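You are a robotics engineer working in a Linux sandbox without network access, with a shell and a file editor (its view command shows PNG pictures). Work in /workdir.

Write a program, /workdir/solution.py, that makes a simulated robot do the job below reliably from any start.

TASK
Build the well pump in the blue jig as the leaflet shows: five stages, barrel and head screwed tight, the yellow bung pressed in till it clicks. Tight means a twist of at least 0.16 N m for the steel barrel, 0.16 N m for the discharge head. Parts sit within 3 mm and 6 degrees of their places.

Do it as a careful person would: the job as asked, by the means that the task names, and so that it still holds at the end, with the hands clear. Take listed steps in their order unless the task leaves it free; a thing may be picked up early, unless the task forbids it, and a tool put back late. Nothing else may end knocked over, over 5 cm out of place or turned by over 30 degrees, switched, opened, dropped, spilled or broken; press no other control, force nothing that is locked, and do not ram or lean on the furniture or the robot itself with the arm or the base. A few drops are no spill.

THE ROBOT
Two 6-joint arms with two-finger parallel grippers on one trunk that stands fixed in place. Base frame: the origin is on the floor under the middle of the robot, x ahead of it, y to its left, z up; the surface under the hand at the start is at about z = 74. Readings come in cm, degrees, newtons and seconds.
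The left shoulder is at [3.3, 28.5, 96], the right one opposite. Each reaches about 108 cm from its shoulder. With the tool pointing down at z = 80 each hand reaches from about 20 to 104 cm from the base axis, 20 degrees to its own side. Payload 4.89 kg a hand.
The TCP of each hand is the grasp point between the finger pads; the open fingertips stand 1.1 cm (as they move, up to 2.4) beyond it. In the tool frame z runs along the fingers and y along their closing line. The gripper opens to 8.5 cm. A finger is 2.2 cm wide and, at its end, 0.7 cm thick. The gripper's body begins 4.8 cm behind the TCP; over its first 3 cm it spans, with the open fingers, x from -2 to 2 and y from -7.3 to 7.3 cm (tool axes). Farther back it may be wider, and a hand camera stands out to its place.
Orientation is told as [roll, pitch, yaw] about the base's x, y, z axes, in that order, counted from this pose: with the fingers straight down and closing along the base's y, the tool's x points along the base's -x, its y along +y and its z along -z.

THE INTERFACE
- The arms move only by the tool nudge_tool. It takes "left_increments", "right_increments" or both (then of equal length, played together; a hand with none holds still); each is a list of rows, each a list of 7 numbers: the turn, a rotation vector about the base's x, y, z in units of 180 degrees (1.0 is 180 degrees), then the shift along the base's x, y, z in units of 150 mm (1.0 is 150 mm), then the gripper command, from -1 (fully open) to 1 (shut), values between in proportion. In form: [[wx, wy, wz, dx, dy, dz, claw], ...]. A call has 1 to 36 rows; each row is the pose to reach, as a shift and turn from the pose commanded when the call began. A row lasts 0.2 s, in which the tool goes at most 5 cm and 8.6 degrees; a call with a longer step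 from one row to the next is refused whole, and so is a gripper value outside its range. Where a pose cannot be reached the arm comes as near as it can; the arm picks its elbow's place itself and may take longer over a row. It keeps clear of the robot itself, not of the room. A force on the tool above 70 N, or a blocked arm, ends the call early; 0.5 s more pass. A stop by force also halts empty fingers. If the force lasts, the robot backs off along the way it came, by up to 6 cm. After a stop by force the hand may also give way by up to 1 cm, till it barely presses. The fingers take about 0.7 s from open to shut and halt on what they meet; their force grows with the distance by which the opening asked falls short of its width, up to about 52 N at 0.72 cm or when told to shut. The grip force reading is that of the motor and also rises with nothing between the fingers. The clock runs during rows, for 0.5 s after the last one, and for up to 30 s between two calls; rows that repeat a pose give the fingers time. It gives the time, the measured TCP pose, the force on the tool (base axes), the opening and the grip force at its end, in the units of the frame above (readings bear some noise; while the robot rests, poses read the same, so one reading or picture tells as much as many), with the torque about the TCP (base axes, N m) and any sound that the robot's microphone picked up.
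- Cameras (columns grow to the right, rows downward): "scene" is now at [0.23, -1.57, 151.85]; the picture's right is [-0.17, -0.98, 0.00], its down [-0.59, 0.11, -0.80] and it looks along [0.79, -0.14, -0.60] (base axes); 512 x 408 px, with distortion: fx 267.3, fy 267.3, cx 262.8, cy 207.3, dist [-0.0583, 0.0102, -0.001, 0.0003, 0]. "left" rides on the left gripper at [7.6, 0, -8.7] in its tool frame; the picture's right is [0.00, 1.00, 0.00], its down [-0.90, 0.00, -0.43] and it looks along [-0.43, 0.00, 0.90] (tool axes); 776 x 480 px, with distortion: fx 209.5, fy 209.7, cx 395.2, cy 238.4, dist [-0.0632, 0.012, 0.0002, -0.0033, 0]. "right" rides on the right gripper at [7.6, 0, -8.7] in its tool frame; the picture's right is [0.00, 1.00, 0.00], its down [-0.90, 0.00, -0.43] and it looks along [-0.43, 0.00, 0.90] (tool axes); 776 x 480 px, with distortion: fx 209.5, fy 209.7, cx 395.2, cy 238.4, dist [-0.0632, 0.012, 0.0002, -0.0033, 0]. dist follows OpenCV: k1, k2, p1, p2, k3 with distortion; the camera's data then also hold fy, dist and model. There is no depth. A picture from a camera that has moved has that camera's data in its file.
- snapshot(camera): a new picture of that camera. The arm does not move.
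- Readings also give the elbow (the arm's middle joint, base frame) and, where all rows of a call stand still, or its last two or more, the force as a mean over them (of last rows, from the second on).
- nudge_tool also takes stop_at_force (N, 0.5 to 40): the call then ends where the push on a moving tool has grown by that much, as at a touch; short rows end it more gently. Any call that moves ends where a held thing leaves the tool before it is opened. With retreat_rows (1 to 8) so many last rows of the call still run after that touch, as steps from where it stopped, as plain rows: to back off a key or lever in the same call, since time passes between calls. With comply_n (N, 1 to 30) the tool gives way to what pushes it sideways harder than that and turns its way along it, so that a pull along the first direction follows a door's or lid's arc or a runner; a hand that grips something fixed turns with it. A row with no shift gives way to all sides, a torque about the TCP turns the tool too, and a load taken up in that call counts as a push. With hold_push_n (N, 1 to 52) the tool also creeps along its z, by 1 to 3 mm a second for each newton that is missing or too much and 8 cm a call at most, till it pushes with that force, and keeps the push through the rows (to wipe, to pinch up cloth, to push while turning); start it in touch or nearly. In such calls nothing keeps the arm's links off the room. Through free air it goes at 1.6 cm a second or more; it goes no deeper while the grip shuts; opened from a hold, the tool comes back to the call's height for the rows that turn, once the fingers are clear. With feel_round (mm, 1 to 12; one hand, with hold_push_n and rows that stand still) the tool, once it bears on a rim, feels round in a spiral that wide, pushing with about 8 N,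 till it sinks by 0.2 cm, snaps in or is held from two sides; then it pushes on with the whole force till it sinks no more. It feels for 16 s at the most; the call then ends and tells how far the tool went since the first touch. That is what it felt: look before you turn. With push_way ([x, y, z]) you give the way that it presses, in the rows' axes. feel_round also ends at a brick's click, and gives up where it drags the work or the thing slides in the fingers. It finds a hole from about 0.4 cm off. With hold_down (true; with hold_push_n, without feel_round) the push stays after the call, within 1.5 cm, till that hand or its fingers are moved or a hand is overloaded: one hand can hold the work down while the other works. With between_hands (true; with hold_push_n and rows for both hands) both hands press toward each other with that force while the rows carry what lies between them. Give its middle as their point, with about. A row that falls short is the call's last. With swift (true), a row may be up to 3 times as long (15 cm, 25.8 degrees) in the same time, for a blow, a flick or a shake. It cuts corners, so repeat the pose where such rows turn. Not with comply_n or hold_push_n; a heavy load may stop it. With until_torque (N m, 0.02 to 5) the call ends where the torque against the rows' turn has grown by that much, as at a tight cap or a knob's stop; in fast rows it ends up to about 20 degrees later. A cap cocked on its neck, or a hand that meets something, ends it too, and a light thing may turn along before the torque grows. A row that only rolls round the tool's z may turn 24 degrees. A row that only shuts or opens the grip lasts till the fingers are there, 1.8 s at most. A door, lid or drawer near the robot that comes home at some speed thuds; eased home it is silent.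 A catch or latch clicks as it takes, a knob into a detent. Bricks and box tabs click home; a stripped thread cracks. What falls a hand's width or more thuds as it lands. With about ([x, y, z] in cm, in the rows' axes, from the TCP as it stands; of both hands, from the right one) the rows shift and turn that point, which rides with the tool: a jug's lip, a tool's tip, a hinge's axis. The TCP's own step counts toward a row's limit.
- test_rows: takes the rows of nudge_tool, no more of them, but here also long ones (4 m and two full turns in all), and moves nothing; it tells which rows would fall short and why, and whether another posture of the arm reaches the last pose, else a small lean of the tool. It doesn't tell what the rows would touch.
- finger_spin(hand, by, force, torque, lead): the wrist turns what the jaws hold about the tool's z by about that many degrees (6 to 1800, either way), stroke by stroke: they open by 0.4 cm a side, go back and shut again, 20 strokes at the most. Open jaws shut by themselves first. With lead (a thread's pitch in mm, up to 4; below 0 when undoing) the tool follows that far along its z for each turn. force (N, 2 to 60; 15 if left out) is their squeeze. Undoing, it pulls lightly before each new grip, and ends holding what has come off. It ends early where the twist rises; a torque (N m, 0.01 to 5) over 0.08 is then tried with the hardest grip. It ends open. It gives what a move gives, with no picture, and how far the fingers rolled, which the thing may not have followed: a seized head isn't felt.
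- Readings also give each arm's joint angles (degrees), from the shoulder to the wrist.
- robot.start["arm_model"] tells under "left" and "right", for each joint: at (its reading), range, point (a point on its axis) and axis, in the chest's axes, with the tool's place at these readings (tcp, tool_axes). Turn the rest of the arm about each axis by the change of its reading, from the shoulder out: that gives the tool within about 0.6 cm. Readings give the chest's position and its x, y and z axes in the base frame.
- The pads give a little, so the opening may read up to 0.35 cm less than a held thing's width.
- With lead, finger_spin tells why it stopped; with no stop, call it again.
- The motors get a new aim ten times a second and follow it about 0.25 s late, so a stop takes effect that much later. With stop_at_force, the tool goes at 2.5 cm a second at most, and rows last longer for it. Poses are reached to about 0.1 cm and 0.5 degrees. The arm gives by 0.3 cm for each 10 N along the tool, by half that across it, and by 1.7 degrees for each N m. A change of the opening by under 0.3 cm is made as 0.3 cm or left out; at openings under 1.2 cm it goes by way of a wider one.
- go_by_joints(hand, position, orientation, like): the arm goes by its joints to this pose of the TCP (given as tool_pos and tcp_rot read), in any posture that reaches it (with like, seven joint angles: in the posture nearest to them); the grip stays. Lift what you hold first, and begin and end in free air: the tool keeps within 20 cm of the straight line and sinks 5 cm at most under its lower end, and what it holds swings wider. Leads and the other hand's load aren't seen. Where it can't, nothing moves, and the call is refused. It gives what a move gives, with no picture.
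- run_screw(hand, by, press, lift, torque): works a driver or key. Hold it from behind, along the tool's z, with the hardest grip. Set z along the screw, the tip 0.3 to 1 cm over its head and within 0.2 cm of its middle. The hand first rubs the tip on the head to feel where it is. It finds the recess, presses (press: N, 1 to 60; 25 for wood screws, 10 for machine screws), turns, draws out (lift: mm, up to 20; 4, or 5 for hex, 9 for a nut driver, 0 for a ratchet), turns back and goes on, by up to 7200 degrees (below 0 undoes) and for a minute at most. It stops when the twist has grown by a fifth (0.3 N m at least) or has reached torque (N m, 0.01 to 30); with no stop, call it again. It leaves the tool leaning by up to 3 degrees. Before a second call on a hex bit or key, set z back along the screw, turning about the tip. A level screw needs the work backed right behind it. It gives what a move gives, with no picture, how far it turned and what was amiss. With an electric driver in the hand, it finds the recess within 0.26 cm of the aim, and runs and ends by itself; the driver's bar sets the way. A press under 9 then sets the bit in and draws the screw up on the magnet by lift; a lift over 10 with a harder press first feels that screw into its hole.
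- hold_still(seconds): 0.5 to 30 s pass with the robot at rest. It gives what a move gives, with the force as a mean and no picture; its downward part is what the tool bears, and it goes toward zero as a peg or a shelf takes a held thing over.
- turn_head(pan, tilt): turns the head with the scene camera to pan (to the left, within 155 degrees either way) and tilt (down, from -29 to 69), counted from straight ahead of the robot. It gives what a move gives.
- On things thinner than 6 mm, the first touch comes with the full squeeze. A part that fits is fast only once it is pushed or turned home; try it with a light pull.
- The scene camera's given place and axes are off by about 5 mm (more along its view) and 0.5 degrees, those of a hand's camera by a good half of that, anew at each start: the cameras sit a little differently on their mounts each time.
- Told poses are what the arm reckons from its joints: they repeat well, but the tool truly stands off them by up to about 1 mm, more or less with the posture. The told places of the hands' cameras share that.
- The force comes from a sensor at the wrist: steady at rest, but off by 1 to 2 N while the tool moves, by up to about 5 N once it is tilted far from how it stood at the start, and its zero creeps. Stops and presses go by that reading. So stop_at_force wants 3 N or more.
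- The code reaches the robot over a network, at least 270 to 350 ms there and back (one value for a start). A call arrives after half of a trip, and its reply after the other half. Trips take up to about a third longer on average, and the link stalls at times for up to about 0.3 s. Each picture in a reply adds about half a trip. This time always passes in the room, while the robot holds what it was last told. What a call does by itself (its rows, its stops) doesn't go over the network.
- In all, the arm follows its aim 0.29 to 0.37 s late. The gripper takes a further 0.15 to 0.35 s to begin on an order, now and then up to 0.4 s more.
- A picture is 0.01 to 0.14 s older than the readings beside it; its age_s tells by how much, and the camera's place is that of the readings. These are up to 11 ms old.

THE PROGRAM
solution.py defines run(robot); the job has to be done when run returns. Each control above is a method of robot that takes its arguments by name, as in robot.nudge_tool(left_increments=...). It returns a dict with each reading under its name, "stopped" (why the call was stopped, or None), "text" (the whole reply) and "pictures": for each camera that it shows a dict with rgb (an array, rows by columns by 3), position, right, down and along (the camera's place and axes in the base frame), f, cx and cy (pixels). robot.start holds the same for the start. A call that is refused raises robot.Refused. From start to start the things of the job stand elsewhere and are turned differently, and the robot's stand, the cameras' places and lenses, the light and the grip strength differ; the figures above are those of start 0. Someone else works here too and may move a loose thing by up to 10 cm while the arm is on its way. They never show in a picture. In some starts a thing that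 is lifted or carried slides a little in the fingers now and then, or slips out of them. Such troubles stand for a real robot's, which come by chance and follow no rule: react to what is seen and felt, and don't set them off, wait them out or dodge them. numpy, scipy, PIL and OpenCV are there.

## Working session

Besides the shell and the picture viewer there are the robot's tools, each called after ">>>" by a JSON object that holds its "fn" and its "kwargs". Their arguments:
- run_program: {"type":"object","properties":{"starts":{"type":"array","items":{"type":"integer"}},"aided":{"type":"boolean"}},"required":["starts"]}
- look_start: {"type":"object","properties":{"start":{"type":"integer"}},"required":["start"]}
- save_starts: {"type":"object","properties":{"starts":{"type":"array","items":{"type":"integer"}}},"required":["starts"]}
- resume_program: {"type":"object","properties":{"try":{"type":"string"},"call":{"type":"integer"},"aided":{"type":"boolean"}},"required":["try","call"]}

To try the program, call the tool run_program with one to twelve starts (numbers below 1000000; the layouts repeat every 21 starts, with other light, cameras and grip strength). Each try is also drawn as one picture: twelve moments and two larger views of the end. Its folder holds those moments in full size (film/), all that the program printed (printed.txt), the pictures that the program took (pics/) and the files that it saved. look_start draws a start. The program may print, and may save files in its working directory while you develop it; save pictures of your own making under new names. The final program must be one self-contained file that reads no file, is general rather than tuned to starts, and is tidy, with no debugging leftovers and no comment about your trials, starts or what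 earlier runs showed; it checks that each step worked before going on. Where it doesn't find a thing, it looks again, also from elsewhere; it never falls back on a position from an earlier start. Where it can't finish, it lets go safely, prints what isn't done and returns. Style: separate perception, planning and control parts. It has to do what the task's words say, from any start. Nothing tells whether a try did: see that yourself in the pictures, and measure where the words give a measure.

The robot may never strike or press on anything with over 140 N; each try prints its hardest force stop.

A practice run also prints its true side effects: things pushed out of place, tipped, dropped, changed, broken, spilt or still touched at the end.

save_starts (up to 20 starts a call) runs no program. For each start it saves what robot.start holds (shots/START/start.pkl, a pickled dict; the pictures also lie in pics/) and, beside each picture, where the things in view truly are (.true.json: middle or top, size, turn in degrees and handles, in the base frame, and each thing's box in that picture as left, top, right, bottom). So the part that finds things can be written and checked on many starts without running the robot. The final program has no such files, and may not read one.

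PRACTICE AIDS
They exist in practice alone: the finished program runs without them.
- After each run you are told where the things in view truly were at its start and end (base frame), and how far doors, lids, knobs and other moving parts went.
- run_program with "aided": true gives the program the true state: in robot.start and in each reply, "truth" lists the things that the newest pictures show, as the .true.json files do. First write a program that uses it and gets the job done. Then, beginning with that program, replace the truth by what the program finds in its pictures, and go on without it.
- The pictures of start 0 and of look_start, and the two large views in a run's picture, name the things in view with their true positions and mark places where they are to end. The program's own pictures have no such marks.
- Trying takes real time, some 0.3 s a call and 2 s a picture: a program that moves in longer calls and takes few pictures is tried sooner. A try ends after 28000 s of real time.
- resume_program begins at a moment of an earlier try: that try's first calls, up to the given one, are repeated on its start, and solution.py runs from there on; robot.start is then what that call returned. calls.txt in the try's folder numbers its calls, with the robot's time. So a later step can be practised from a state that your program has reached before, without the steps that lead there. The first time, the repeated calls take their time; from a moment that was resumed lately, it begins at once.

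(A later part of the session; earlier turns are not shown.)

```bash
cd /workdir; wc -l src/*; cat src/c4_scene*
```

```text
   139 src/a_base.py
   256 src/b_shapes.py
   161 src/c1_view.py
    99 src/c2_detect.py
   165 src/c3_fit.py
   133 src/c3b_shadow.py
   191 src/c4_scene.py
    92 src/d_kin.py
   374 src/e_plan.py
   101 src/f_arm.py
   289 src/g_cell.py
   283 src/h_build.py
  2283 total
def best_views(views, thing, count=2):
    """The views that show the thing wholly, from near and from steeply above."""
    def merit(view):
        toward = view.camera.pos - thing.middle
        return view.sees(view.project(thing.surface())).mean() ** 3 * unit(toward)[2] ** 2 / np.linalg.norm(toward)

    return sorted(views, key=merit, reverse=True)[:count]


def confirm(thing, views, reach=0.7):
    """Measures a thing on the bench by its edges; the score falls where they are missing."""
    kind, views = thing.kind, best_views(views, thing)
    if thing.tumbled or not kind.edges:
        return thing
    if thing.standing:
        pose, support = fit_part(kind, views, thing.pose, [1, 1, 0, 0, 0, 0], reach)
    else:
        ends, pose = [(kind.radius, height, RED, "end") for height in (0.0, kind.height)], thing.pose
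        for search in (reach, 0.0):
            pose, support = fit_circles(ends, views, pose, [0, 1, 1, 8, 0, 0], search)
    return replace(thing, pose=pose, score=thing.score * float(ramp(support, 0.3, 0.65)))


class Scene:
    """What is known of the bench: the loose things, the jig with the pump in it, and the furniture behind."""
    LOW, HIGH = np.array([55.0, -78.0]), np.array([120.0, 78.0])
    LEAFLET_SLOPE, REACH = 0.5, 108.0

    def __init__(self, views, jig):
        self.jig = Thing(JIG, Pose(np.r_[jig.pos[:2], BENCH], jig.rot))
        self.things, self.pump, self.held = [], [], []
        self.missed = []  # tool poses at which a grip has failed
        bench = BenchMap(views, self.LOW, self.HIGH)
        furniture = bench.furniture()
        self.room_map = ndimage.distance_transform_edt(~furniture) * bench.CELL
        self.walls = self._walls(bench, furniture)
        rims = cv2.findContours((self.room_map > 0.8).astype(np.uint8), cv2.RETR_EXTERNAL, cv2.CHAIN_APPROX_NONE)[0]
        self.mat = np.minimum(bench.cells[tuple(max(rims, key=cv2.contourArea)[:, 0, ::-1].T)], [self.REACH, np.inf, np.inf])
        self.take_stock(bench)

    def _walls(self, bench, furniture):
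        """Points on the cartons, which rise straight up, and on the leaflet, which leans back."""
        brown = np.max([bench.layer(index, "brass", 0.0)[0] for index in range(len(bench.views))], 0)
        brown = ndimage.uniform_filter(brown * furniture, (15, 25)) / (ndimage.uniform_filter(furniture * 1.0, (15, 25)) + 1e-3)
        points = []
        for column in range(0, furniture.shape[1], 4):
            covered = np.flatnonzero(furniture[:, column] & (bench.cells[:, column, 0] > self.jig.pose.pos[0]))
            if len(covered) and bench.cells[covered[0], column, 0] > self.jig.pose.pos[0] + JIG.radius:
                foot = bench.cells[covered[0], column]
                slope = 0.0 if brown[covered[0], column] > 0.6 else self.LEAFLET_SLOPE
                points += [foot + [slope * z + depth, 0, z] for z in np.arange(0, 26, 1.5) for depth in (0, 4)]
        return np.array(points).reshape(-1, 3)

    def room(self, places):
        """How far places on the mat are from its end or from the furniture."""
        cells = np.clip(np.round((places[..., :2] - self.LOW) / BenchMap.CELL), 0, np.array(self.room_map.shape) - 1)
        return self.room_map[tuple(np.moveaxis(cells.astype(int), -1, 0))]

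    def mat_in(self, view):
        """A mask of the pixels that look at the mat and not at the furniture on it."""
        mask = cv2.fillPoly(np.zeros(view.clear.shape, np.uint8), [view.project(self.mat).round().astype(np.int32)], 1)
        for pixel, distance in zip(view.project(self.walls), np.linalg.norm(self.walls - view.camera.pos, axis=1)):
            cv2.circle(mask, (int(pixel[0]), int(pixel[1])), math.ceil(1.8 * view.focal[0] / distance), 0, -1)
        return mask

    def off_axis(self, place):
        """How far a place is from the pump's axis."""
        return np.linalg.norm((place - self.jig.pose.pos)[:2])

    def is_in_pump(self, thing):
        return thing.standing and self.off_axis(thing.pose.pos) < 1.2

    def is_free(self, thing):
        others = self.things + [self.jig]
        return (self.room(thing.middle) > 0.6 * thing.kind.radius
                and all(thing.distance(o) > 0.7 * (thing.kind.radius + o.kind.radius) for o in others))

    def missing(self, kind):
        """How many things of this kind are neither known on the bench nor in a hand nor in the pump."""
        return kind.count - sum(thing.kind is kind for thing in self.things + self.pump) - self.held.count(kind)

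    def candidates(self, kind, bench):
        """Where a thing of this kind may be: at free places that the map shows, or, for the shaft, in its stand."""
        stands = [thing.pose for thing in self.things if thing.kind is STAND and kind is SHAFT]
        return ([Thing(SHAFT, pose.shifted(UP * SHAFT_IN_STAND)) for pose in stands]
                + [thing for thing in bench.candidates(kind, 0.15) if self.is_free(thing)])

    def take_stock(self, bench, least=0.17):
        """Adds the missing things that the map shows standing, the most distinct kinds first."""
        for kind in filter(self.missing, LOOSE_KINDS):
            found = [confirm(thing, bench.views) for thing in self.candidates(kind, bench)]
            for thing in sorted(found, key=lambda t: -t.score):
                if thing.score > least and self.missing(kind) and (kind is SHAFT or self.is_free(thing)):
                    self.things.append(thing)

    def review(self, views, place):
        """Checks the things near a place: notes shifts, and forgets those in whose stead there is bare mat.

        Returns the others that are not seen as they were.
        """
        bare, doubtful = [colour_classes(view)["bench"] * view.clear for view in views], []
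        for thing in [t for t in self.things if np.linalg.norm((t.middle - place)[:2]) < 20 and not self.is_in_pump(t)]:
            share = np.mean([view.read(mat, view.project(thing.surface())).mean() for view, mat in zip(views, bare)])
            seen = confirm(replace(thing, score=1.0), views, 1.0)
            if share > 0.7 and (seen.score < 0.3 or thing.tumbled):
                self.things.remove(thing)
            elif seen.score < 0.3:
                doubtful.append(thing)
            elif seen.score > 0.7 and np.linalg.norm(seen.middle - thing.middle) > 0.4:
                thing.pose = seen.pose
        return doubtful

    def update(self, view, target):
        """Measures the target anew and forgets what has gone; then looks near by for what is missing."""
        if target.tumbled or self.is_in_pump(target):
            return
        seen = confirm(replace(target, score=1.0), [view], 1.0)
        if seen.score > 0.5:
            target.pose = seen.pose
        else:
            self.things = [t for t in self.things if not (t is target or (target.kind is SHAFT and t.distance(target) < 2))]
        self.review([view], target.middle)
        if any(map(self.missing, LOOSE_KINDS)):
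            self.take_stock(BenchMap([view], target.middle[:2] - 20, target.middle[:2] + 20))

    def search(self, kind, views, place, reach=20.0):
        """Adds the missing thing of this kind that lies round a place, and the neighbours that it has knocked aside.

        Returns the thing, or None.
        """
        bench, before = BenchMap(views, place[:2] - reach, place[:2] + reach), list(self.things)
        doubtful = [thing for thing in self.review(views, place) if thing.kind is not kind]
        gone = [thing for thing in before if thing not in self.things]
        self.things = [thing for thing in self.things if thing not in doubtful]
        self.take_stock(bench, 0.5)
        for thing in doubtful:
            self.things += [thing] * (self.missing(thing.kind) > 0)
        found = [thing for thing in self.things if thing.kind is kind and thing not in before]
        if self.missing(kind) and len(found) <= sum(thing.kind is kind for thing in gone):
            found += self.add_tumbled(kind, bench, 0.3)
        for thing in gone:
            if thing.kind is not kind and self.missing(thing.kind):
                self.add_tumbled(thing.kind, bench, 0.6)
        for thing in found:
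            self.settle_side(thing, views)
        return found[-1] if found else None

    def settle_side(self, thing, views):
        """Decides which end of a fallen thing is up, which its silhouette hardly tells.

        A disc that may be propped on a neighbour counts as face up till it has been brought into the open.
        """
        kind = thing.kind
        face_up = thing.pose if thing.pose.axis[2] > 0 else thing.pose @ kind.flip
        if kind in REVERSIBLE or (kind.is_flat and face_up.tilt < 45.0):
            thing.pose = face_up
        if kind not in REVERSIBLE and not kind.is_long and face_up.tilt < 1.0:
            if shows_top(kind, views, face_up):
                thing.pose = face_up
            else:
                thing.tumbled = True
                nearest = np.linalg.norm((self.obstacles(without=thing) - thing.middle)[:, :2], axis=1).min()
                thing.pose = face_up @ kind.flip if nearest > kind.radius + 0.3 else thing.pose

    def add_tumbled(self, kind, bench, least):
        """Adds a thing of this kind that the map shows lying in any way. Returns it in a list, which may be empty."""
        thing = Silhouettes(kind, bench, self).find()
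        found = [thing] if thing and thing.score > least and self.room(thing.middle) > 0.5 else []
        self.things += found
        return found

    def choice_of(self, kind):
        """The things of this kind from which to take the next; one that has gone astray comes first."""
        things = [thing for thing in self.things if thing.kind is kind]
        return [thing for thing in things if not thing.standing or self.is_in_pump(thing)] or things

    def pump_top(self):
        return max((t.pose.pos[2] + t.kind.height for t in self.pump), default=POCKET_FLOOR + POCKET_DEPTH)

    def obstacles(self, without=None, with_pump=True, with_walls=True):
        jig = Outline.join([Outline.polygon(rectangle(*JIG_PLATE, JIG_FLOOR + 0.5), BLUE, 18, 0.0),
                            Outline.polygon(rectangle(JIG_POCKET + 0.6, JIG_POCKET + 0.6, JIG_FLOOR + JIG_WALL), BLUE)])
        solid = [thing.surface() for thing in self.things + self.pump * with_pump if thing is not without]
        return np.vstack([self.walls] * with_walls + [self.jig.pose.apply(jig.points)] + solid)

    def free_spots(self, near):
        """Places on the mat with room all round, the best first."""
        spots = np.array([[x, y, BENCH] for x in np.arange(68.0, 95.0, 2.0) for y in np.arange(-50.0, 51.0, 2.0)])
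        room = np.minimum(cKDTree(self.obstacles()[:, :2]).query(spots[:, :2])[0], self.room(spots))
        cost = 0.15 * np.linalg.norm((spots - near)[:, :2], axis=1) - np.minimum(room, 12.0) + 0.1 * np.abs(spots[:, 0] - 82)
        return [spots[k] for k in np.argsort(cost) if room[k] > 5.0]
```

```bash
cd /workdir; cat src/g_cell*
```

```text
class Workcell:
    """Both arms at the bench: looking round, going about and taking things up."""
    MOST_REGRIPS = 3
    PARK = (52.0, 50.0, 104.0)
    SURVEY = (((72, 44, 97), 180, 0), ((72, 16, 97), 180, 0), ((84, 16, 97), 180, -18), ((86, 44, 97), 180, -18),
              ((78, 44, 99), 100, 10), ((94, 46, 97), 20, 38), ((93, 14, 97), 35, 38))
    JIG_VIEWS = (((-4, 0, 98), 35, 30), ((-1, 0, 88), 55, 45), ((-1, 0, 84), 35, 35), ((-1, 0, 84), 85, 35),
                 ((-4, 3, 97), 85, 30), ((-9, 8, 92), 120, 15), ((-9, 4, 88), 180, -15))

    def __init__(self, robot):
        self.arms = {hand: Arm(robot, hand) for hand in ("left", "right")}
        self.kins = {hand: arm.kin for hand, arm in self.arms.items()}
        self.jig_seen = {}
        self.scene = None
        self.regrips = 0

    @staticmethod
    def mirrored(arm, place, inward, lean, origin=np.zeros(3)):
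        """A pose that is given for the left arm, on this arm's side."""
        return Pose(origin + np.array(place, float) * [1, -arm.kin.inward, 1], leaning(arm.kin.inward * inward, lean))

    def look_round(self):
        """Finds the jig, calibrates both cameras on it and takes stock of the bench."""
        views = {hand: [] for hand in self.arms}
        for arm in self.arms.values():
            self.swing(arm, self.mirrored(arm, self.PARK, 180, 0))
        for hand, arm in self.arms.items():
            for spot in self.SURVEY:
                self.swing(arm, arm.kin.raised(self.mirrored(arm, *spot), 0.0))
                if spot[2] != 10:
                    views[hand].append(arm.look())
            jig = self.find_jig(sum(views.values(), []))
            close = []
            for spot in self.JIG_VIEWS:
                self.swing(arm, arm.kin.raised(self.mirrored(arm, *spot, jig.pos * [1, 1, 0]), 0.0))
                close.append(arm.look())
            arm.mount, self.jig_seen[hand] = calibrate(close, jig)
            for view in views[hand]:
                view.set_mount(arm.mount)
            self.swing(arm, arm.kin.raised(arm.aim, 100.0))
            self.swing(arm, self.mirrored(arm, self.PARK, 180, 0))
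        self.scene = Scene(sum(views.values(), []), self.jig_seen["left"])

    @staticmethod
    def find_jig(views):
        found = BenchMap(views, Scene.LOW, Scene.HIGH).candidates(JIG)
        if not found:
            raise Trouble("the jig was not found")
        return found[0].pose

    @staticmethod
    def swing(arm, goal):
        arm.follow(arm.kin.swing(arm.aim, goal))

    def travel(self, arm, goal):
        """Goes to the goal by a way that is clear of all that is known, with the other arm parked."""
        self.park(self.arms[OTHER_HAND[arm.hand]])
        self.go(arm, goal)

    def go(self, arm, goal, *more_obstacles):
        obstacles = np.vstack([self.scene.obstacles(), *more_obstacles])
        for leg in Clearance(arm.kin, obstacles, arm.gap, arm.load).route(arm.aim, goal):
            arm.follow(leg)

    def park(self, arm):
        goal = self.mirrored(arm, (55.0, 48.0, 98.0), 50, 35)
        if np.linalg.norm(arm.aim.pos - goal.pos) > 8.0:
            self.go(arm, goal)

    def look_from(self, arm, place, swings, back):
        """Takes views from several sides, with the fingertips at the place's height and that far back from it."""
        clearance, views = Clearance(arm.kin, self.scene.obstacles(), arm.gap), []
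        for swing in swings:
            pose = viewpoint(clearance, place, swing, back)
            if clearance.at(pose) > 1.0:
                self.travel(arm, pose)
                views.append(arm.look())
        return views or [arm.look()]

    def overlook(self, arm, place):
        """Rises clear of all that may lie there, and takes views of a place from above."""
        top = max(self.scene.pump_top() + 4.0, BENCH + 17.0, place[2] + 2.0)
        self.travel(arm, arm.kin.raised(arm.aim, top))
        return self.look_from(arm, place * LEVEL + UP * top, (20.0, 55.0, 90.0), 7.0)

    def locate(self, arm, kind, place, views=None):
        """Looks round a place for a missing thing from above, and then again from close by. Returns whether it is there."""
        thing = self.scene.search(kind, views or self.overlook(arm, place), place)
        if thing is None:
            return False
        arm = min(self.arms.values(), key=lambda a: np.linalg.norm(thing.middle - a.kin.base) - 25.0 * (a is arm))
        views = self.look_from(arm, thing.middle * LEVEL + UP * (thing.top + 4.5), (105.0, 60.0, 16.0), 10.0)
        self.scene.things.remove(thing)
        return self.scene.search(kind, views, thing.middle, 9.0) is not None

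    def search_bench(self, kind):
        """Looks over the whole bench for a missing thing, and then closely at whatever may be it."""
        views, scene = [], self.scene
        for arm in self.arms.values():
            arm.open_on_the_way(arm.FULL_GAP)
            for spot in self.SURVEY:
                self.travel(arm, arm.kin.raised(self.mirrored(arm, *spot), scene.pump_top() + 7))
                views.append(arm.look())
        bench = BenchMap(views, Scene.LOW, Scene.HIGH)
        scene.take_stock(bench)
        for place in () if scene.choice_of(kind) else Silhouettes(kind, bench, scene).places():
            if self.locate(self.arms["left" if place[1] > 0 else "right"], kind, place):
                break
        if not scene.choice_of(kind):
            raise Trouble(f"the {kind.name} was not found")

    def sight(self, arm, thing):
        """Looks at a thing on the bench. Returns the view, or None if the thing is no longer there."""
        view = arm.look()
        self.scene.update(view, thing)
        return view if thing in self.scene.things else None

    def inspect(self, arm, grasp):
        """Measures the thing and its turn from close by. Returns whether it is still there."""
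        thing, views = grasp.thing, []
        if thing.tumbled or (self.scene.is_in_pump(thing) and not thing.kind.flats):
            return True
        for pose in viewing_poses(arm.kin, self.scene, grasp):
            self.travel(arm, pose)
            views.append(self.sight(arm, thing))
            if views[-1] is None:
                return False
        thing.pose = keyed(thing.kind, views, thing.pose)
        return True

    def take(self, kind, choose):
        """Takes up a thing of this kind by the grasp that choose(hands, things) gives. Returns the arm."""
        for _ in range(6):
            if not self.scene.choice_of(kind):
                self.search_bench(kind)
            grasp = choose(list(self.arms), self.scene.choice_of(kind))
            if grasp is None:
                return None
            arm, thing = self.arms[grasp.hand], grasp.thing
            arm.open_on_the_way(grasp.load.opening)
            if self.inspect(arm, grasp):
                grasp = choose([arm.hand], [thing])
                if grasp and self.grip(arm, grasp):
                    return arm
            if thing.tumbled:
                self.scene.things.remove(thing)
                self.locate(arm, kind, thing.middle)
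        raise Trouble(f"the {kind.name} could not be taken up")

    def grip(self, arm, grasp):
        """Comes down on a thing, shuts the fingers and lifts it, unless it is in the pump. Returns whether it is held."""
        scene, thing, kind = self.scene, grasp.thing, grasp.thing.kind
        self.travel(arm, grasp.tool.shifted(UP * grasp.approach(scene)))
        if self.sight(arm, thing) is None:
            return False
        above = grasp.tool.shifted(UP * grasp.approach(scene))
        arm.move(above)
        arm.feel(grasp.tool, 0.4, 6.0)
        if arm.aim.pos[2] > grasp.tool.pos[2] + (0.7 if thing.tumbled else 0.35) or not self.shut(arm, grasp):
            scene.missed.append(grasp.tool)
            arm.set_gap(grasp.load.opening)
            arm.move(above)
            return False
        arm.rest()
        in_tool = arm.measured.inverse() @ thing.pose if thing.standing else grasp.load.in_tool
        scene.things.remove(thing)
        self.count_as_held(arm, Load(kind, in_tool, arm.gap if thing.tumbled else kind.grip_width, not thing.tumbled))
        if not scene.is_in_pump(thing):
            on_pump = thing.tumbled and scene.off_axis(thing.middle) < kind.radius + 3.0
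            rise = max(4.0 if kind is SHAFT else 2.5, on_pump * scene.pump_top() + 1.0 - thing.solid()[:, 2].min())
            arm.move(arm.aim.shifted(UP * rise), 0.7)
            if thing.standing:
                self.check_hold(arm, with_key=kind is not HOUSING)
        return True

    def shut(self, arm, grasp):
        """Shuts the fingers. Returns whether the opening shows that they hold the thing as planned."""
        thing, kind = grasp.thing, grasp.thing.kind
        if kind is SHAFT and thing.standing:
            return self.shut_on_flats(arm, grasp)
        arm.set_gap(0.0)
        if thing.tumbled:
            return arm.gap > 0.6 * kind.grip_width
        return -0.5 < arm.gap - kind.grip_width < 0.25

    @staticmethod
    def shut_on_flats(arm, grasp):
        """Shuts the fingers on the shaft from one side after another, till the opening shows them on its flats."""
        straight, shaft = arm.aim, grasp.thing
        for twist in (0.0, 20.0, -20.0, 10.0):
            if twist:
                arm.set_gap(grasp.load.opening)
                arm.move(straight.turned(turn(UP, twist), shaft.pose.pos))
            arm.set_gap(0.0)
            if -0.2 < arm.gap - SHAFT.grip_width < 0.03:
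                shaft.pose = upright(shaft.pose.pos, azimuth_of(arm.aim.axis))
                return True
        return False

    def check_hold(self, arm, with_key=False):
        """Looks at how the load sits in the fingers. Returns the view, in which the load hides what is behind it."""
        view, load, kind = arm.look(), arm.load, arm.load.kind
        pose = measure_held(kind, view, arm.part)
        if pose is not None:
            load.in_tool = view.tool.inverse() @ (keyed(kind, [view], pose) if with_key else pose)
        elif self.regrips < self.MOST_REGRIPS:
            self.regrips += 1
            load.measured, load.sag = False, kind.height - kind.grip[1]
            arm.move(arm.aim.shifted(UP * load.sag), 0.7)
            raise Slid(f"the {kind.name} has slid in the fingers")
        return view.past([Thing(kind, arm.part).solid()])

    def count_as_held(self, arm, load):
        arm.load = load
        self.scene.held.append(load.kind)

    def count_as_released(self, arm):
        """Returns the load that the hand had."""
        load, arm.load = arm.load, None
        self.scene.held.remove(load.kind)
        return load

    def let_go(self, arm):
        arm.set_gap(self.count_as_released(arm).opening)

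    def put_down(self, arm):
        """Puts the load on a free spot of the bench: on its foot if the hold allows it, else on its side or its head."""
        load, kind, scene = arm.load, arm.load.kind, self.scene
        poses = (place_to_put(arm.kin, scene, load, arm.part.pos, tip) for tip in (0.0, 90.0, 180.0))
        pose = next(filter(None, poses), None)
        if pose is None:
            raise Trouble(f"no room to put the {kind.name} down")
        goal = load.tool_for(pose)
        self.travel(arm, goal.shifted(UP * (3.0 + load.sag)))
        arm.move(goal.shifted(UP * (1.2 + load.sag)))
        arm.feel(goal.shifted(-UP * 1.5), 0.15, 5.0)
        thing = Thing(kind, pose.shifted((arm.part.pos - pose.pos) * LEVEL))
        self.let_go(arm)
        arm.move(arm.aim.shifted(-arm.aim.axis * 6.0), 1.0)
        if load.measured and (thing.standing or kind is BARREL):
            scene.things.append(thing)
        else:
            self.locate(arm, kind, thing.middle)

    def hand_over(self, giver):
        """Lets the other hand take the load by its top, if it can. Returns the arm that holds it then."""
        taker = self.arms[OTHER_HAND[giver.hand]]
        plan = handover(giver.kin, taker.kin, self.scene, giver.load)
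        if plan is None:
            return giver
        part, hold = plan
        self.travel(giver, giver.load.tool_for(part))
        giver.rest()
        tool, away = hold.tool_for(giver.part), giver.part.axis * HANDOVER_GAP
        taker.open_on_the_way(hold.opening)
        self.go(taker, tool.shifted(away), giver.aim.apply(hand_points(giver.gap)))
        taker.feel(tool, 0.3, 6.0)
        taker.set_gap(0.0)
        if abs(taker.gap - hold.width) > 0.5:
            taker.set_gap(hold.opening)
            taker.move(tool.shifted(away), 1.0)
            return giver
        self.let_go(giver)
        self.count_as_held(taker, hold)
        giver.move(giver.aim.shifted(-away), 1.0)
        return taker

    def bring_out(self, kind):
        """Takes a thing that does not stand, or stands where it is awkward, and puts it down in the open."""
        arm = self.take(kind, lambda hands, things: grasp_for_righting(self.kins, hands, self.scene, things))
        if arm is None:
            raise Trouble(f"no way to take the {kind.name}")
        self.put_down(self.hand_over(arm) if arm.load.lean > 90.0 and not kind.is_long else arm)

    def fetch(self, step, key):
        """Takes up the step's part such that it can go into the pump, after putting down what is held. Returns the arm."""
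        def choose(hands, things):
            kins = {hand: self.kins[hand] for hand in hands}
            return grasp_for_fitting(kins, self.scene, [thing for thing in things if thing.standing], step, key)

        for arm in self.arms.values():
            if arm.load:
                self.put_down(arm)
        for _ in range(6):
            arm = self.take(step.kind, choose)
            if arm:
                return arm
            self.bring_out(step.kind)
        raise Trouble(f"no way to take the {step.kind.name}")
```

```bash
cd /workdir; cat src/h_build*; cat src/a_base*
```

```text
class Screwing:
    """Turns a part that rests on its thread, stroke by stroke. Angles count from the first grip, anticlockwise."""
    TIGHT = 0.5
    FULL_TURN = 360.0 * THREAD_LENGTH / THREAD_LEAD

    def __init__(self, arm, scene):
        self.arm, self.kind, self.axis = arm, arm.load.kind, arm.part.pos
        self.gap = self.kind.grip_width + 1.3
        self.grip = arm.measured.shifted(-UP * 0.25)
        self.low, self.high = turning_range(arm.kin, scene, self.grip, self.axis, self.gap)
        self.turned = 0.0

    @property
    def angle(self):
        return turn_vector(self.arm.aim.rot @ self.grip.rot.T)[2]

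    def arc(self, goal, step):
        start = self.angle
        angles = np.linspace(start, goal, max(1, math.ceil(abs(goal - start) / step)) + 1)[1:]
        return [self.grip.turned(turn(UP, angle), self.axis) for angle in angles]

    def turn_to(self, goal, step, **options):
        """Returns whether the thread ended the turn early."""
        start = self.angle
        stopped = self.arm.play(self.arc(goal, step), **options)
        self.turned += start - self.angle
        return bool(stopped)

    def take_back(self):
        """Grips the part anew, as far back as the arm reaches and the part's flats allow."""
        room = self.high + 1.5 - self.angle
        back = room - room % self.kind.flats if self.kind.flats else room
        if back > 5.0:
            self.arm.change_grip(self.gap, self.arc(self.angle + back, 8.0))
        if abs(self.arm.gap - self.kind.grip_width) > 0.4:
            raise Trouble(f"the fingers lost the {self.kind.name} while screwing it")

    def tighten(self):
        """Goes on by small steps while the thread resists. Returns the twist that it reached."""
        slack, twist = self.arm.twist(self.axis), 0.0
        for count in range(30):
            if twist > self.TIGHT or self.angle < self.low - 2.0 or (count > 4 and twist < 0.1):
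                break
            self.turn_to(self.angle - 0.7, 0.7)
            twist = self.arm.twist(self.axis) - slack
        return twist

    def run(self):
        """Screws the part home. Returns the twist at the end, in N m, or zero if it never came tight."""
        self.arm.move(self.grip, 0.15)
        for _ in range(70):
            span = self.high - self.low
            if span < (self.kind.flats or 20.0) or self.turned > self.FULL_TURN + 720:
                break
            goal = self.low + (span % self.kind.flats / 2 if self.kind.flats else 0.0)
            ending = self.turned + self.angle - goal > self.FULL_TURN - 40
            step, torque = (1.5, 0.25) if ending else (7.5 if self.turned else 3.0, 0.35)
            if goal < self.angle - 1.0 and self.turn_to(goal, step, until_torque=torque):
                twist = self.tighten()
                if twist > self.TIGHT:
                    return twist
            self.take_back()
        return 0.0


class Builder:
    """Goes through the leaflet's steps."""
    BESIDE = 10.0

    def __init__(self, robot):
        self.cell = Workcell(robot)
        self.hexagon = 0.0

    @property
    def scene(self):
        return self.cell.scene

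    def key_for(self, step):
        return self.hexagon if step.kind is IMPELLER else self.scene.jig.pose.yaw

    def on_axis(self, arm, height, yaw=0.0):
        """The upright pose on the jig's axis, as this arm reckons it."""
        return upright(self.cell.jig_seen[arm.hand].pos * LEVEL + UP * height, yaw)

    def find_guide(self, arm, step, views):
        """Where the part stands by which this step's is aimed; if it is not seen, it is looked at from a bit higher."""
        known = self.on_axis(arm, max(thing.pose.pos[2] for thing in self.scene.pump if thing.kind is step.guide))
        guide = measure(step.guide, views, known, [0.4, 0.4, 0.15, 0, 0, 0], 0.6)
        if guide is None:
            arm.move(arm.aim.shifted(UP * 2.0 - heading(azimuth_of(arm.aim.axis)) * 3.0))
            guide = measure(step.guide, [self.cell.check_hold(arm)], known, [0.4, 0.4, 0.4, 0, 0, 0], 0.9)
        return guide or known

    def line_up(self, arm, step):
        """Carries the load low to the pump's side, raises it and sets it over the pump."""
        cell, kind = self.cell, step.kind
        yaws = fitting_yaws(arm.kin, self.scene, arm.load, step, self.key_for(step))
        if not yaws:
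            raise Trouble(f"no way to bring the {kind.name} into the pump")
        top, yaw = self.scene.pump_top(), yaws[0][1]
        guide, back = self.on_axis(arm, top + 1.0, yaw), -heading(yaw + arm.load.way)
        beside = arm.load.tool_for(guide.shifted(back * self.BESIDE))
        cell.travel(arm, staging_pose(arm.kin, self.scene, arm.load, beside))
        cell.travel(arm, beside)
        views = [cell.check_hold(arm, with_key=kind in (IMPELLER, HEAD))]
        if step.guide is not JIG:
            arm.move(arm.load.tool_for(guide.shifted(back * (kind.radius + min(step.guide.radius, 2.8) + 0.3))))
            guide = self.find_guide(arm, step, views + [cell.check_hold(arm)])
        for _ in range(3):
            arm.move(arm.load.tool_for(upright(guide.pos * LEVEL + UP * (top + 0.5), yaw)), 1.0)
            view = cell.check_hold(arm)
            if step.guide is SHAFT:
                guide = measure(SHAFT, [view], guide, [0.2, 0.2, 0, 0, 0, 0], 0.15) or guide
            if np.linalg.norm((arm.part.pos - guide.pos)[:2]) < 0.05:
                break

    def lower(self, arm, step):
        """Brings the load down the pump's axis and pushes it in. Returns how far it stays short."""
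        slant = np.zeros(3)
        if step.kind in (IMPELLER, BARREL):
            slant = (arm.part.pos - self.cell.jig_seen[arm.hand].pos) * LEVEL / (SHAFT.height - 2.0)
        for height, pace in ((self.scene.pump_top() - 1.2, 0.12), (step.entered + 1.1, 0.3), (step.entered - 0.5, 0.12)):
            depth = arm.part.pos[2] - max(height, step.entered - 0.5)
            if depth > 0.2 and arm.feel(arm.aim.shifted(-(UP + slant) * depth), pace):
                break
        return self.push(arm, step, slant)

    @staticmethod
    def push(arm, step, slant=0.0):
        """Pushes the load down with the step's force. Returns how far it stays short."""
        left = max(arm.part.pos[2] - step.entered, 0.0)
        shift = (UP + slant * left / (left + 3.0)) * (left + 0.3 + 0.065 * step.push)
        arm.feel(arm.aim.shifted(-shift), 0.3 if left > 1.0 else 0.12, step.push)
        return arm.part.pos[2] - step.entered

    def work_in(self, arm, step):
        """Feels round, and turns a keyed part to and fro, till it sinks. Returns how far it stays short."""
        arm.play([arm.aim] * 3, hold_push_n=max(step.push, 10.0), push_way=[0, 0, -1], feel_round=3)
        arm.rest()
        left = self.push(arm, step)
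        for angle in (4.0, -8.0, 12.0, -16.0) if step.key else ():
            if left < 0.5:
                break
            raised = arm.aim.shifted(UP * 0.15)
            arm.follow([raised] + line(raised, raised.turned(turn(UP, angle), arm.part.pos), swing=2.0))
            left = self.push(arm, step)
        return left

    @staticmethod
    def press(arm, slack, is_home):
        """Presses harder and harder, up to 56 N over the slack reading, till the load is home. Returns whether it is."""
        for _ in range(25):
            if is_home() or arm.force[2] - slack > 56.0:
                break
            arm.move(arm.aim.shifted(-UP * 0.45), 0.15)
        arm.move(arm.aim.shifted(UP * (arm.measured.pos[2] - arm.aim.pos[2])), 0.5)
        return is_home()

    def screw(self, arm):
        """Screws the load down. Returns whether it came tight."""
        screwing = Screwing(arm, self.scene)
        load = self.cell.count_as_released(arm)
        twist = screwing.run()
        self.cell.count_as_held(arm, load)
        if twist:
            print(f"The {load.kind.name} is tightened with {twist:.2f} N m after {screwing.turned / 360:.2f} turns.")
        return twist > 0

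    def withdraw(self, arm, slack):
        """Draws the load gently up out of the pump, unless the pump hangs on to it."""
        start = arm.measured
        arm.move(start.shifted(UP * 0.6), 0.15)
        clear = arm.aim.shifted(UP * max(self.scene.pump_top() + 1.0 - arm.part.pos[2], 0.1))
        if arm.force[2] < slack - 9.0 or arm.feel(clear, 0.3, 7.0):
            arm.move(start, 0.3)
            raise Trouble(f"the {arm.load.kind.name} is stuck in the pump")

    def fit(self, arm, step):
        """Puts the load into the pump. Returns whether it went in; if not, it is drawn out again."""
        kind = step.kind
        if self.scene.off_axis(arm.part.pos) > 1.2:
            self.line_up(arm, step)
        slack, clicks = arm.force[2], arm.clicks
        left = self.lower(arm, step)
        if left > 0.2:
            left = self.work_in(arm, step)
        if left > 0.3 and step.seat + left < step.tight_below:
            self.press(arm, slack, lambda: arm.part.pos[2] < step.entered + 0.15)
        elif left > 0.45:
            self.withdraw(arm, slack)
            return False
        if kind is BUNG and not self.press(arm, slack, lambda: arm.clicks > clicks):
            raise Trouble("the yellow bung did not click")
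        if step.catch == THREAD_LENGTH and (left < -0.3 or not self.screw(arm)):
            print(f"The {kind.name} does not meet its thread.")
            self.withdraw(arm, slack)
            arm.load = arm.load.flipped() if kind in REVERSIBLE else arm.load
            return False
        if kind in (SHAFT, IMPELLER):
            self.hexagon = arm.part.yaw
        return True

    def release(self, arm, step):
        """Lets go, draws back and looks at the part from above and from the side. Returns whether it is seen to sit."""
        kind, back = step.kind, -heading(azimuth_of(arm.aim.axis))
        seat = upright(arm.part.pos * LEVEL + UP * (POCKET_FLOOR + step.seat))
        self.cell.let_go(arm)
        arm.move(arm.aim.shifted(UP * (1.0 if kind is SHAFT else kind.height - kind.grip[1] + 0.9)), 1.0)
        views = [arm.look()]
        arm.move(arm.aim.shifted(back * 8.0), 1.5)
        views.append(arm.look())
        return sits_at(measure(kind, views, seat, [0.3, 0.3, 0.6, 4, 4, 0], 0.5), seat)

    def trace(self, arm, step, place, was_home):
        """Looks round a place for the step's part and notes where it is. Returns whether it is out of its place."""
        kind, scene = step.kind, self.scene
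        missing, seat = scene.missing(kind), self.on_axis(arm, step.entered, self.key_for(step))
        views = self.cell.overlook(arm, place)
        pose = measure_on_axis(kind, views, seat, scene.pump_top()) if scene.off_axis(place) < 4.0 else None
        if pose is None:
            self.cell.locate(arm, kind, place, views)
        elif not (was_home and sits_at(pose, seat)):
            height = pose.pos[2] if pose.pos[2] > step.entered + 0.4 else step.entered
            scene.things.append(Thing(kind, upright(pose.pos * LEVEL + UP * height, seat.yaw)))
        return scene.missing(kind) < missing

    def do(self, step):
        """Fits the step's part. One that falls, or is seen out of its place, is traced and fitted again."""
        doubted, self.cell.regrips = False, 0
        for _ in range(10):
            try:
                arm = self.cell.fetch(step, self.key_for(step))
                if not self.fit(arm, step):
                    continue
                top = arm.part.apply(UP * step.kind.height)
                if self.release(arm, step) or step.catch or doubted or not self.trace(arm, step, top, True):
                    self.scene.pump.append(Thing(step.kind, self.on_axis(arm, POCKET_FLOOR + step.seat)))
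                    return
                doubted = True
                print(f"The {step.kind.name} is not in its place.")
            except Slid as slid:
                print(f"Taking a part anew: {slid}.")
            except Dropped as drop:
                print(f"Looking for a part: {drop}.")
                top = drop.arm.part.apply(UP * step.kind.height)
                self.cell.let_go(drop.arm)
                self.trace(drop.arm, step, top, False)
        raise Trouble(f"the {step.kind.name} did not go into the pump")

    def build(self):
        self.cell.look_round()
        for step in STEPS:
            self.do(step)

    def empty_hand(self, arm):
        """Puts down what the hand holds, or leaves it where it is if it is in the pump."""
        if arm.load and (self.scene.off_axis(arm.part.pos) > 1.2 or arm.part.pos[2] > self.scene.pump_top()):
            self.cell.put_down(arm)
        elif arm.claw > 0.99:
            arm.load = None
            arm.set_gap(arm.gap + 1.5)
            arm.move(arm.aim.shifted(-arm.aim.axis * 7.0), 1.0)

    def finish(self):
        """Takes both hands, empty, away from the work."""
        for action, arm in itertools.product((self.empty_hand, self.cell.park), self.cell.arms.values()):
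            try:
                if self.scene:
                    action(arm)
            except (Trouble, arm.robot.Refused) as trouble:
                arm.load = None
                print(f"While clearing the {arm.hand} hand: {trouble}.")


def run(robot):
    builder = Builder(robot)
    try:
        builder.build()
        print("The pump is built.")
    except (Trouble, robot.Refused) as trouble:
        done = len(builder.scene.pump) if builder.scene else 0
        print(f"Stopped: {trouble}. Not fitted: {', '.join(step.kind.name for step in STEPS[done:])}.")
    builder.finish()
"""Builds the well pump in the blue jig.

Units are cm, degrees and newtons; places are in the robot's base frame.
The file has five parts: geometry, the parts' shapes, perception, planning and control.
"""
import copy
import itertools
import math
from dataclasses import dataclass, field, replace
from functools import cached_property, lru_cache

import cv2
import numpy as np
from scipy import ndimage
from scipy.spatial import ConvexHull, cKDTree
from scipy.spatial.transform import Rotation

# ======================================================================================
# Geometry
# ======================================================================================

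UP = np.array([0.0, 0.0, 1.0])
LEVEL = np.array([1.0, 1.0, 0.0])
TOOL_DOWN = np.diag([-1.0, 1.0, -1.0])


class Trouble(Exception):
    """A step that could not be done."""


class Dropped(Trouble):
    """A part has left the fingers of an arm."""

    def __init__(self, arm):
        super().__init__(f"the {arm.load.kind.name} has slipped out of the fingers")
        self.arm = arm


class Slid(Trouble):
    """A part is no longer seen in the fingers as it was taken."""


def unit(v):
    return v / np.linalg.norm(v, axis=-1, keepdims=True)


def wrap(angle, period=360.0):
    return (angle + period / 2) % period - period / 2


def heading(azimuth):
    a = np.radians(azimuth)
    return np.stack([np.cos(a), np.sin(a), np.zeros_like(a)], -1)


def azimuth_of(v):
    return math.degrees(math.atan2(v[1], v[0]))


def cross(a, b):
    return np.array([a[1] * b[2] - a[2] * b[1], a[2] * b[0] - a[0] * b[2], a[0] * b[1] - a[1] * b[0]])


def turn(axis, angle):
    """The matrix of a turn about an axis."""
    return cv2.Rodrigues(unit(np.asarray(axis, float)) * math.radians(angle))[0]


def turn_vector(rot):
    return Rotation.from_matrix(rot).as_rotvec(degrees=True)


def from_turn_vector(vector):
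    return cv2.Rodrigues(np.radians(np.asarray(vector, float)))[0]


def angle_about(a, b, axis):
    return math.degrees(math.atan2(cross(a, b) @ axis, a @ b - (a @ axis) * (b @ axis)))


def leaning(azimuth, lean):
    """Tool axes: fingers down, leaning so that they point toward the azimuth, camera on top."""
    return turn(UP, azimuth) @ turn([0, 1, 0], -lean) @ turn(UP, 180) @ TOOL_DOWN


@dataclass(frozen=True)
class Pose:
    """A place and three axes (the columns of rot)."""
    pos: np.ndarray
    rot: np.ndarray = field(default_factory=lambda: np.eye(3))

    def __matmul__(self, other):
        return Pose(self.apply(other.pos), self.rot @ other.rot)

    def apply(self, points):
        return np.asarray(points) @ self.rot.T + self.pos

    def inverse(self):
        return Pose(-self.rot.T @ self.pos, self.rot.T)

    def shifted(self, shift):
        return Pose(self.pos + shift, self.rot)

    def turned(self, rot, about):
        return Pose(about + rot @ (self.pos - about), rot @ self.rot)

    def spun(self, angle):
        """The pose turned about its own z."""
        return Pose(self.pos, self.rot @ turn(UP, angle))

    @property
    def axis(self):
        return self.rot[:, 2]

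    @property
    def yaw(self):
        return azimuth_of(self.rot[:, 0])

    @property
    def tilt(self):
        return math.degrees(math.acos(np.clip(self.axis[2], -1, 1)))


def line(start, goal, step=3.0, swing=7.0):
    """Evenly spaced poses from the start, which is left out, to the goal."""
    shift, spin = goal.pos - start.pos, turn_vector(goal.rot @ start.rot.T)
    count = max(1, math.ceil(max(np.linalg.norm(shift) / step, np.linalg.norm(spin) / swing)))
    return [Pose(start.pos + shift * k / count, from_turn_vector(spin * k / count) @ start.rot)
            for k in range(1, count + 1)]


def upright(place, yaw=0.0):
    return Pose(np.asarray(place, float), turn(UP, yaw))


def on_side(middle, azimuth, length):
    """The pose of a round thing that lies with its top toward the azimuth; its x points down."""
    axis = heading(azimuth)
    return Pose(middle - axis * length / 2, np.column_stack([-UP, cross(axis, -UP), axis]))
```

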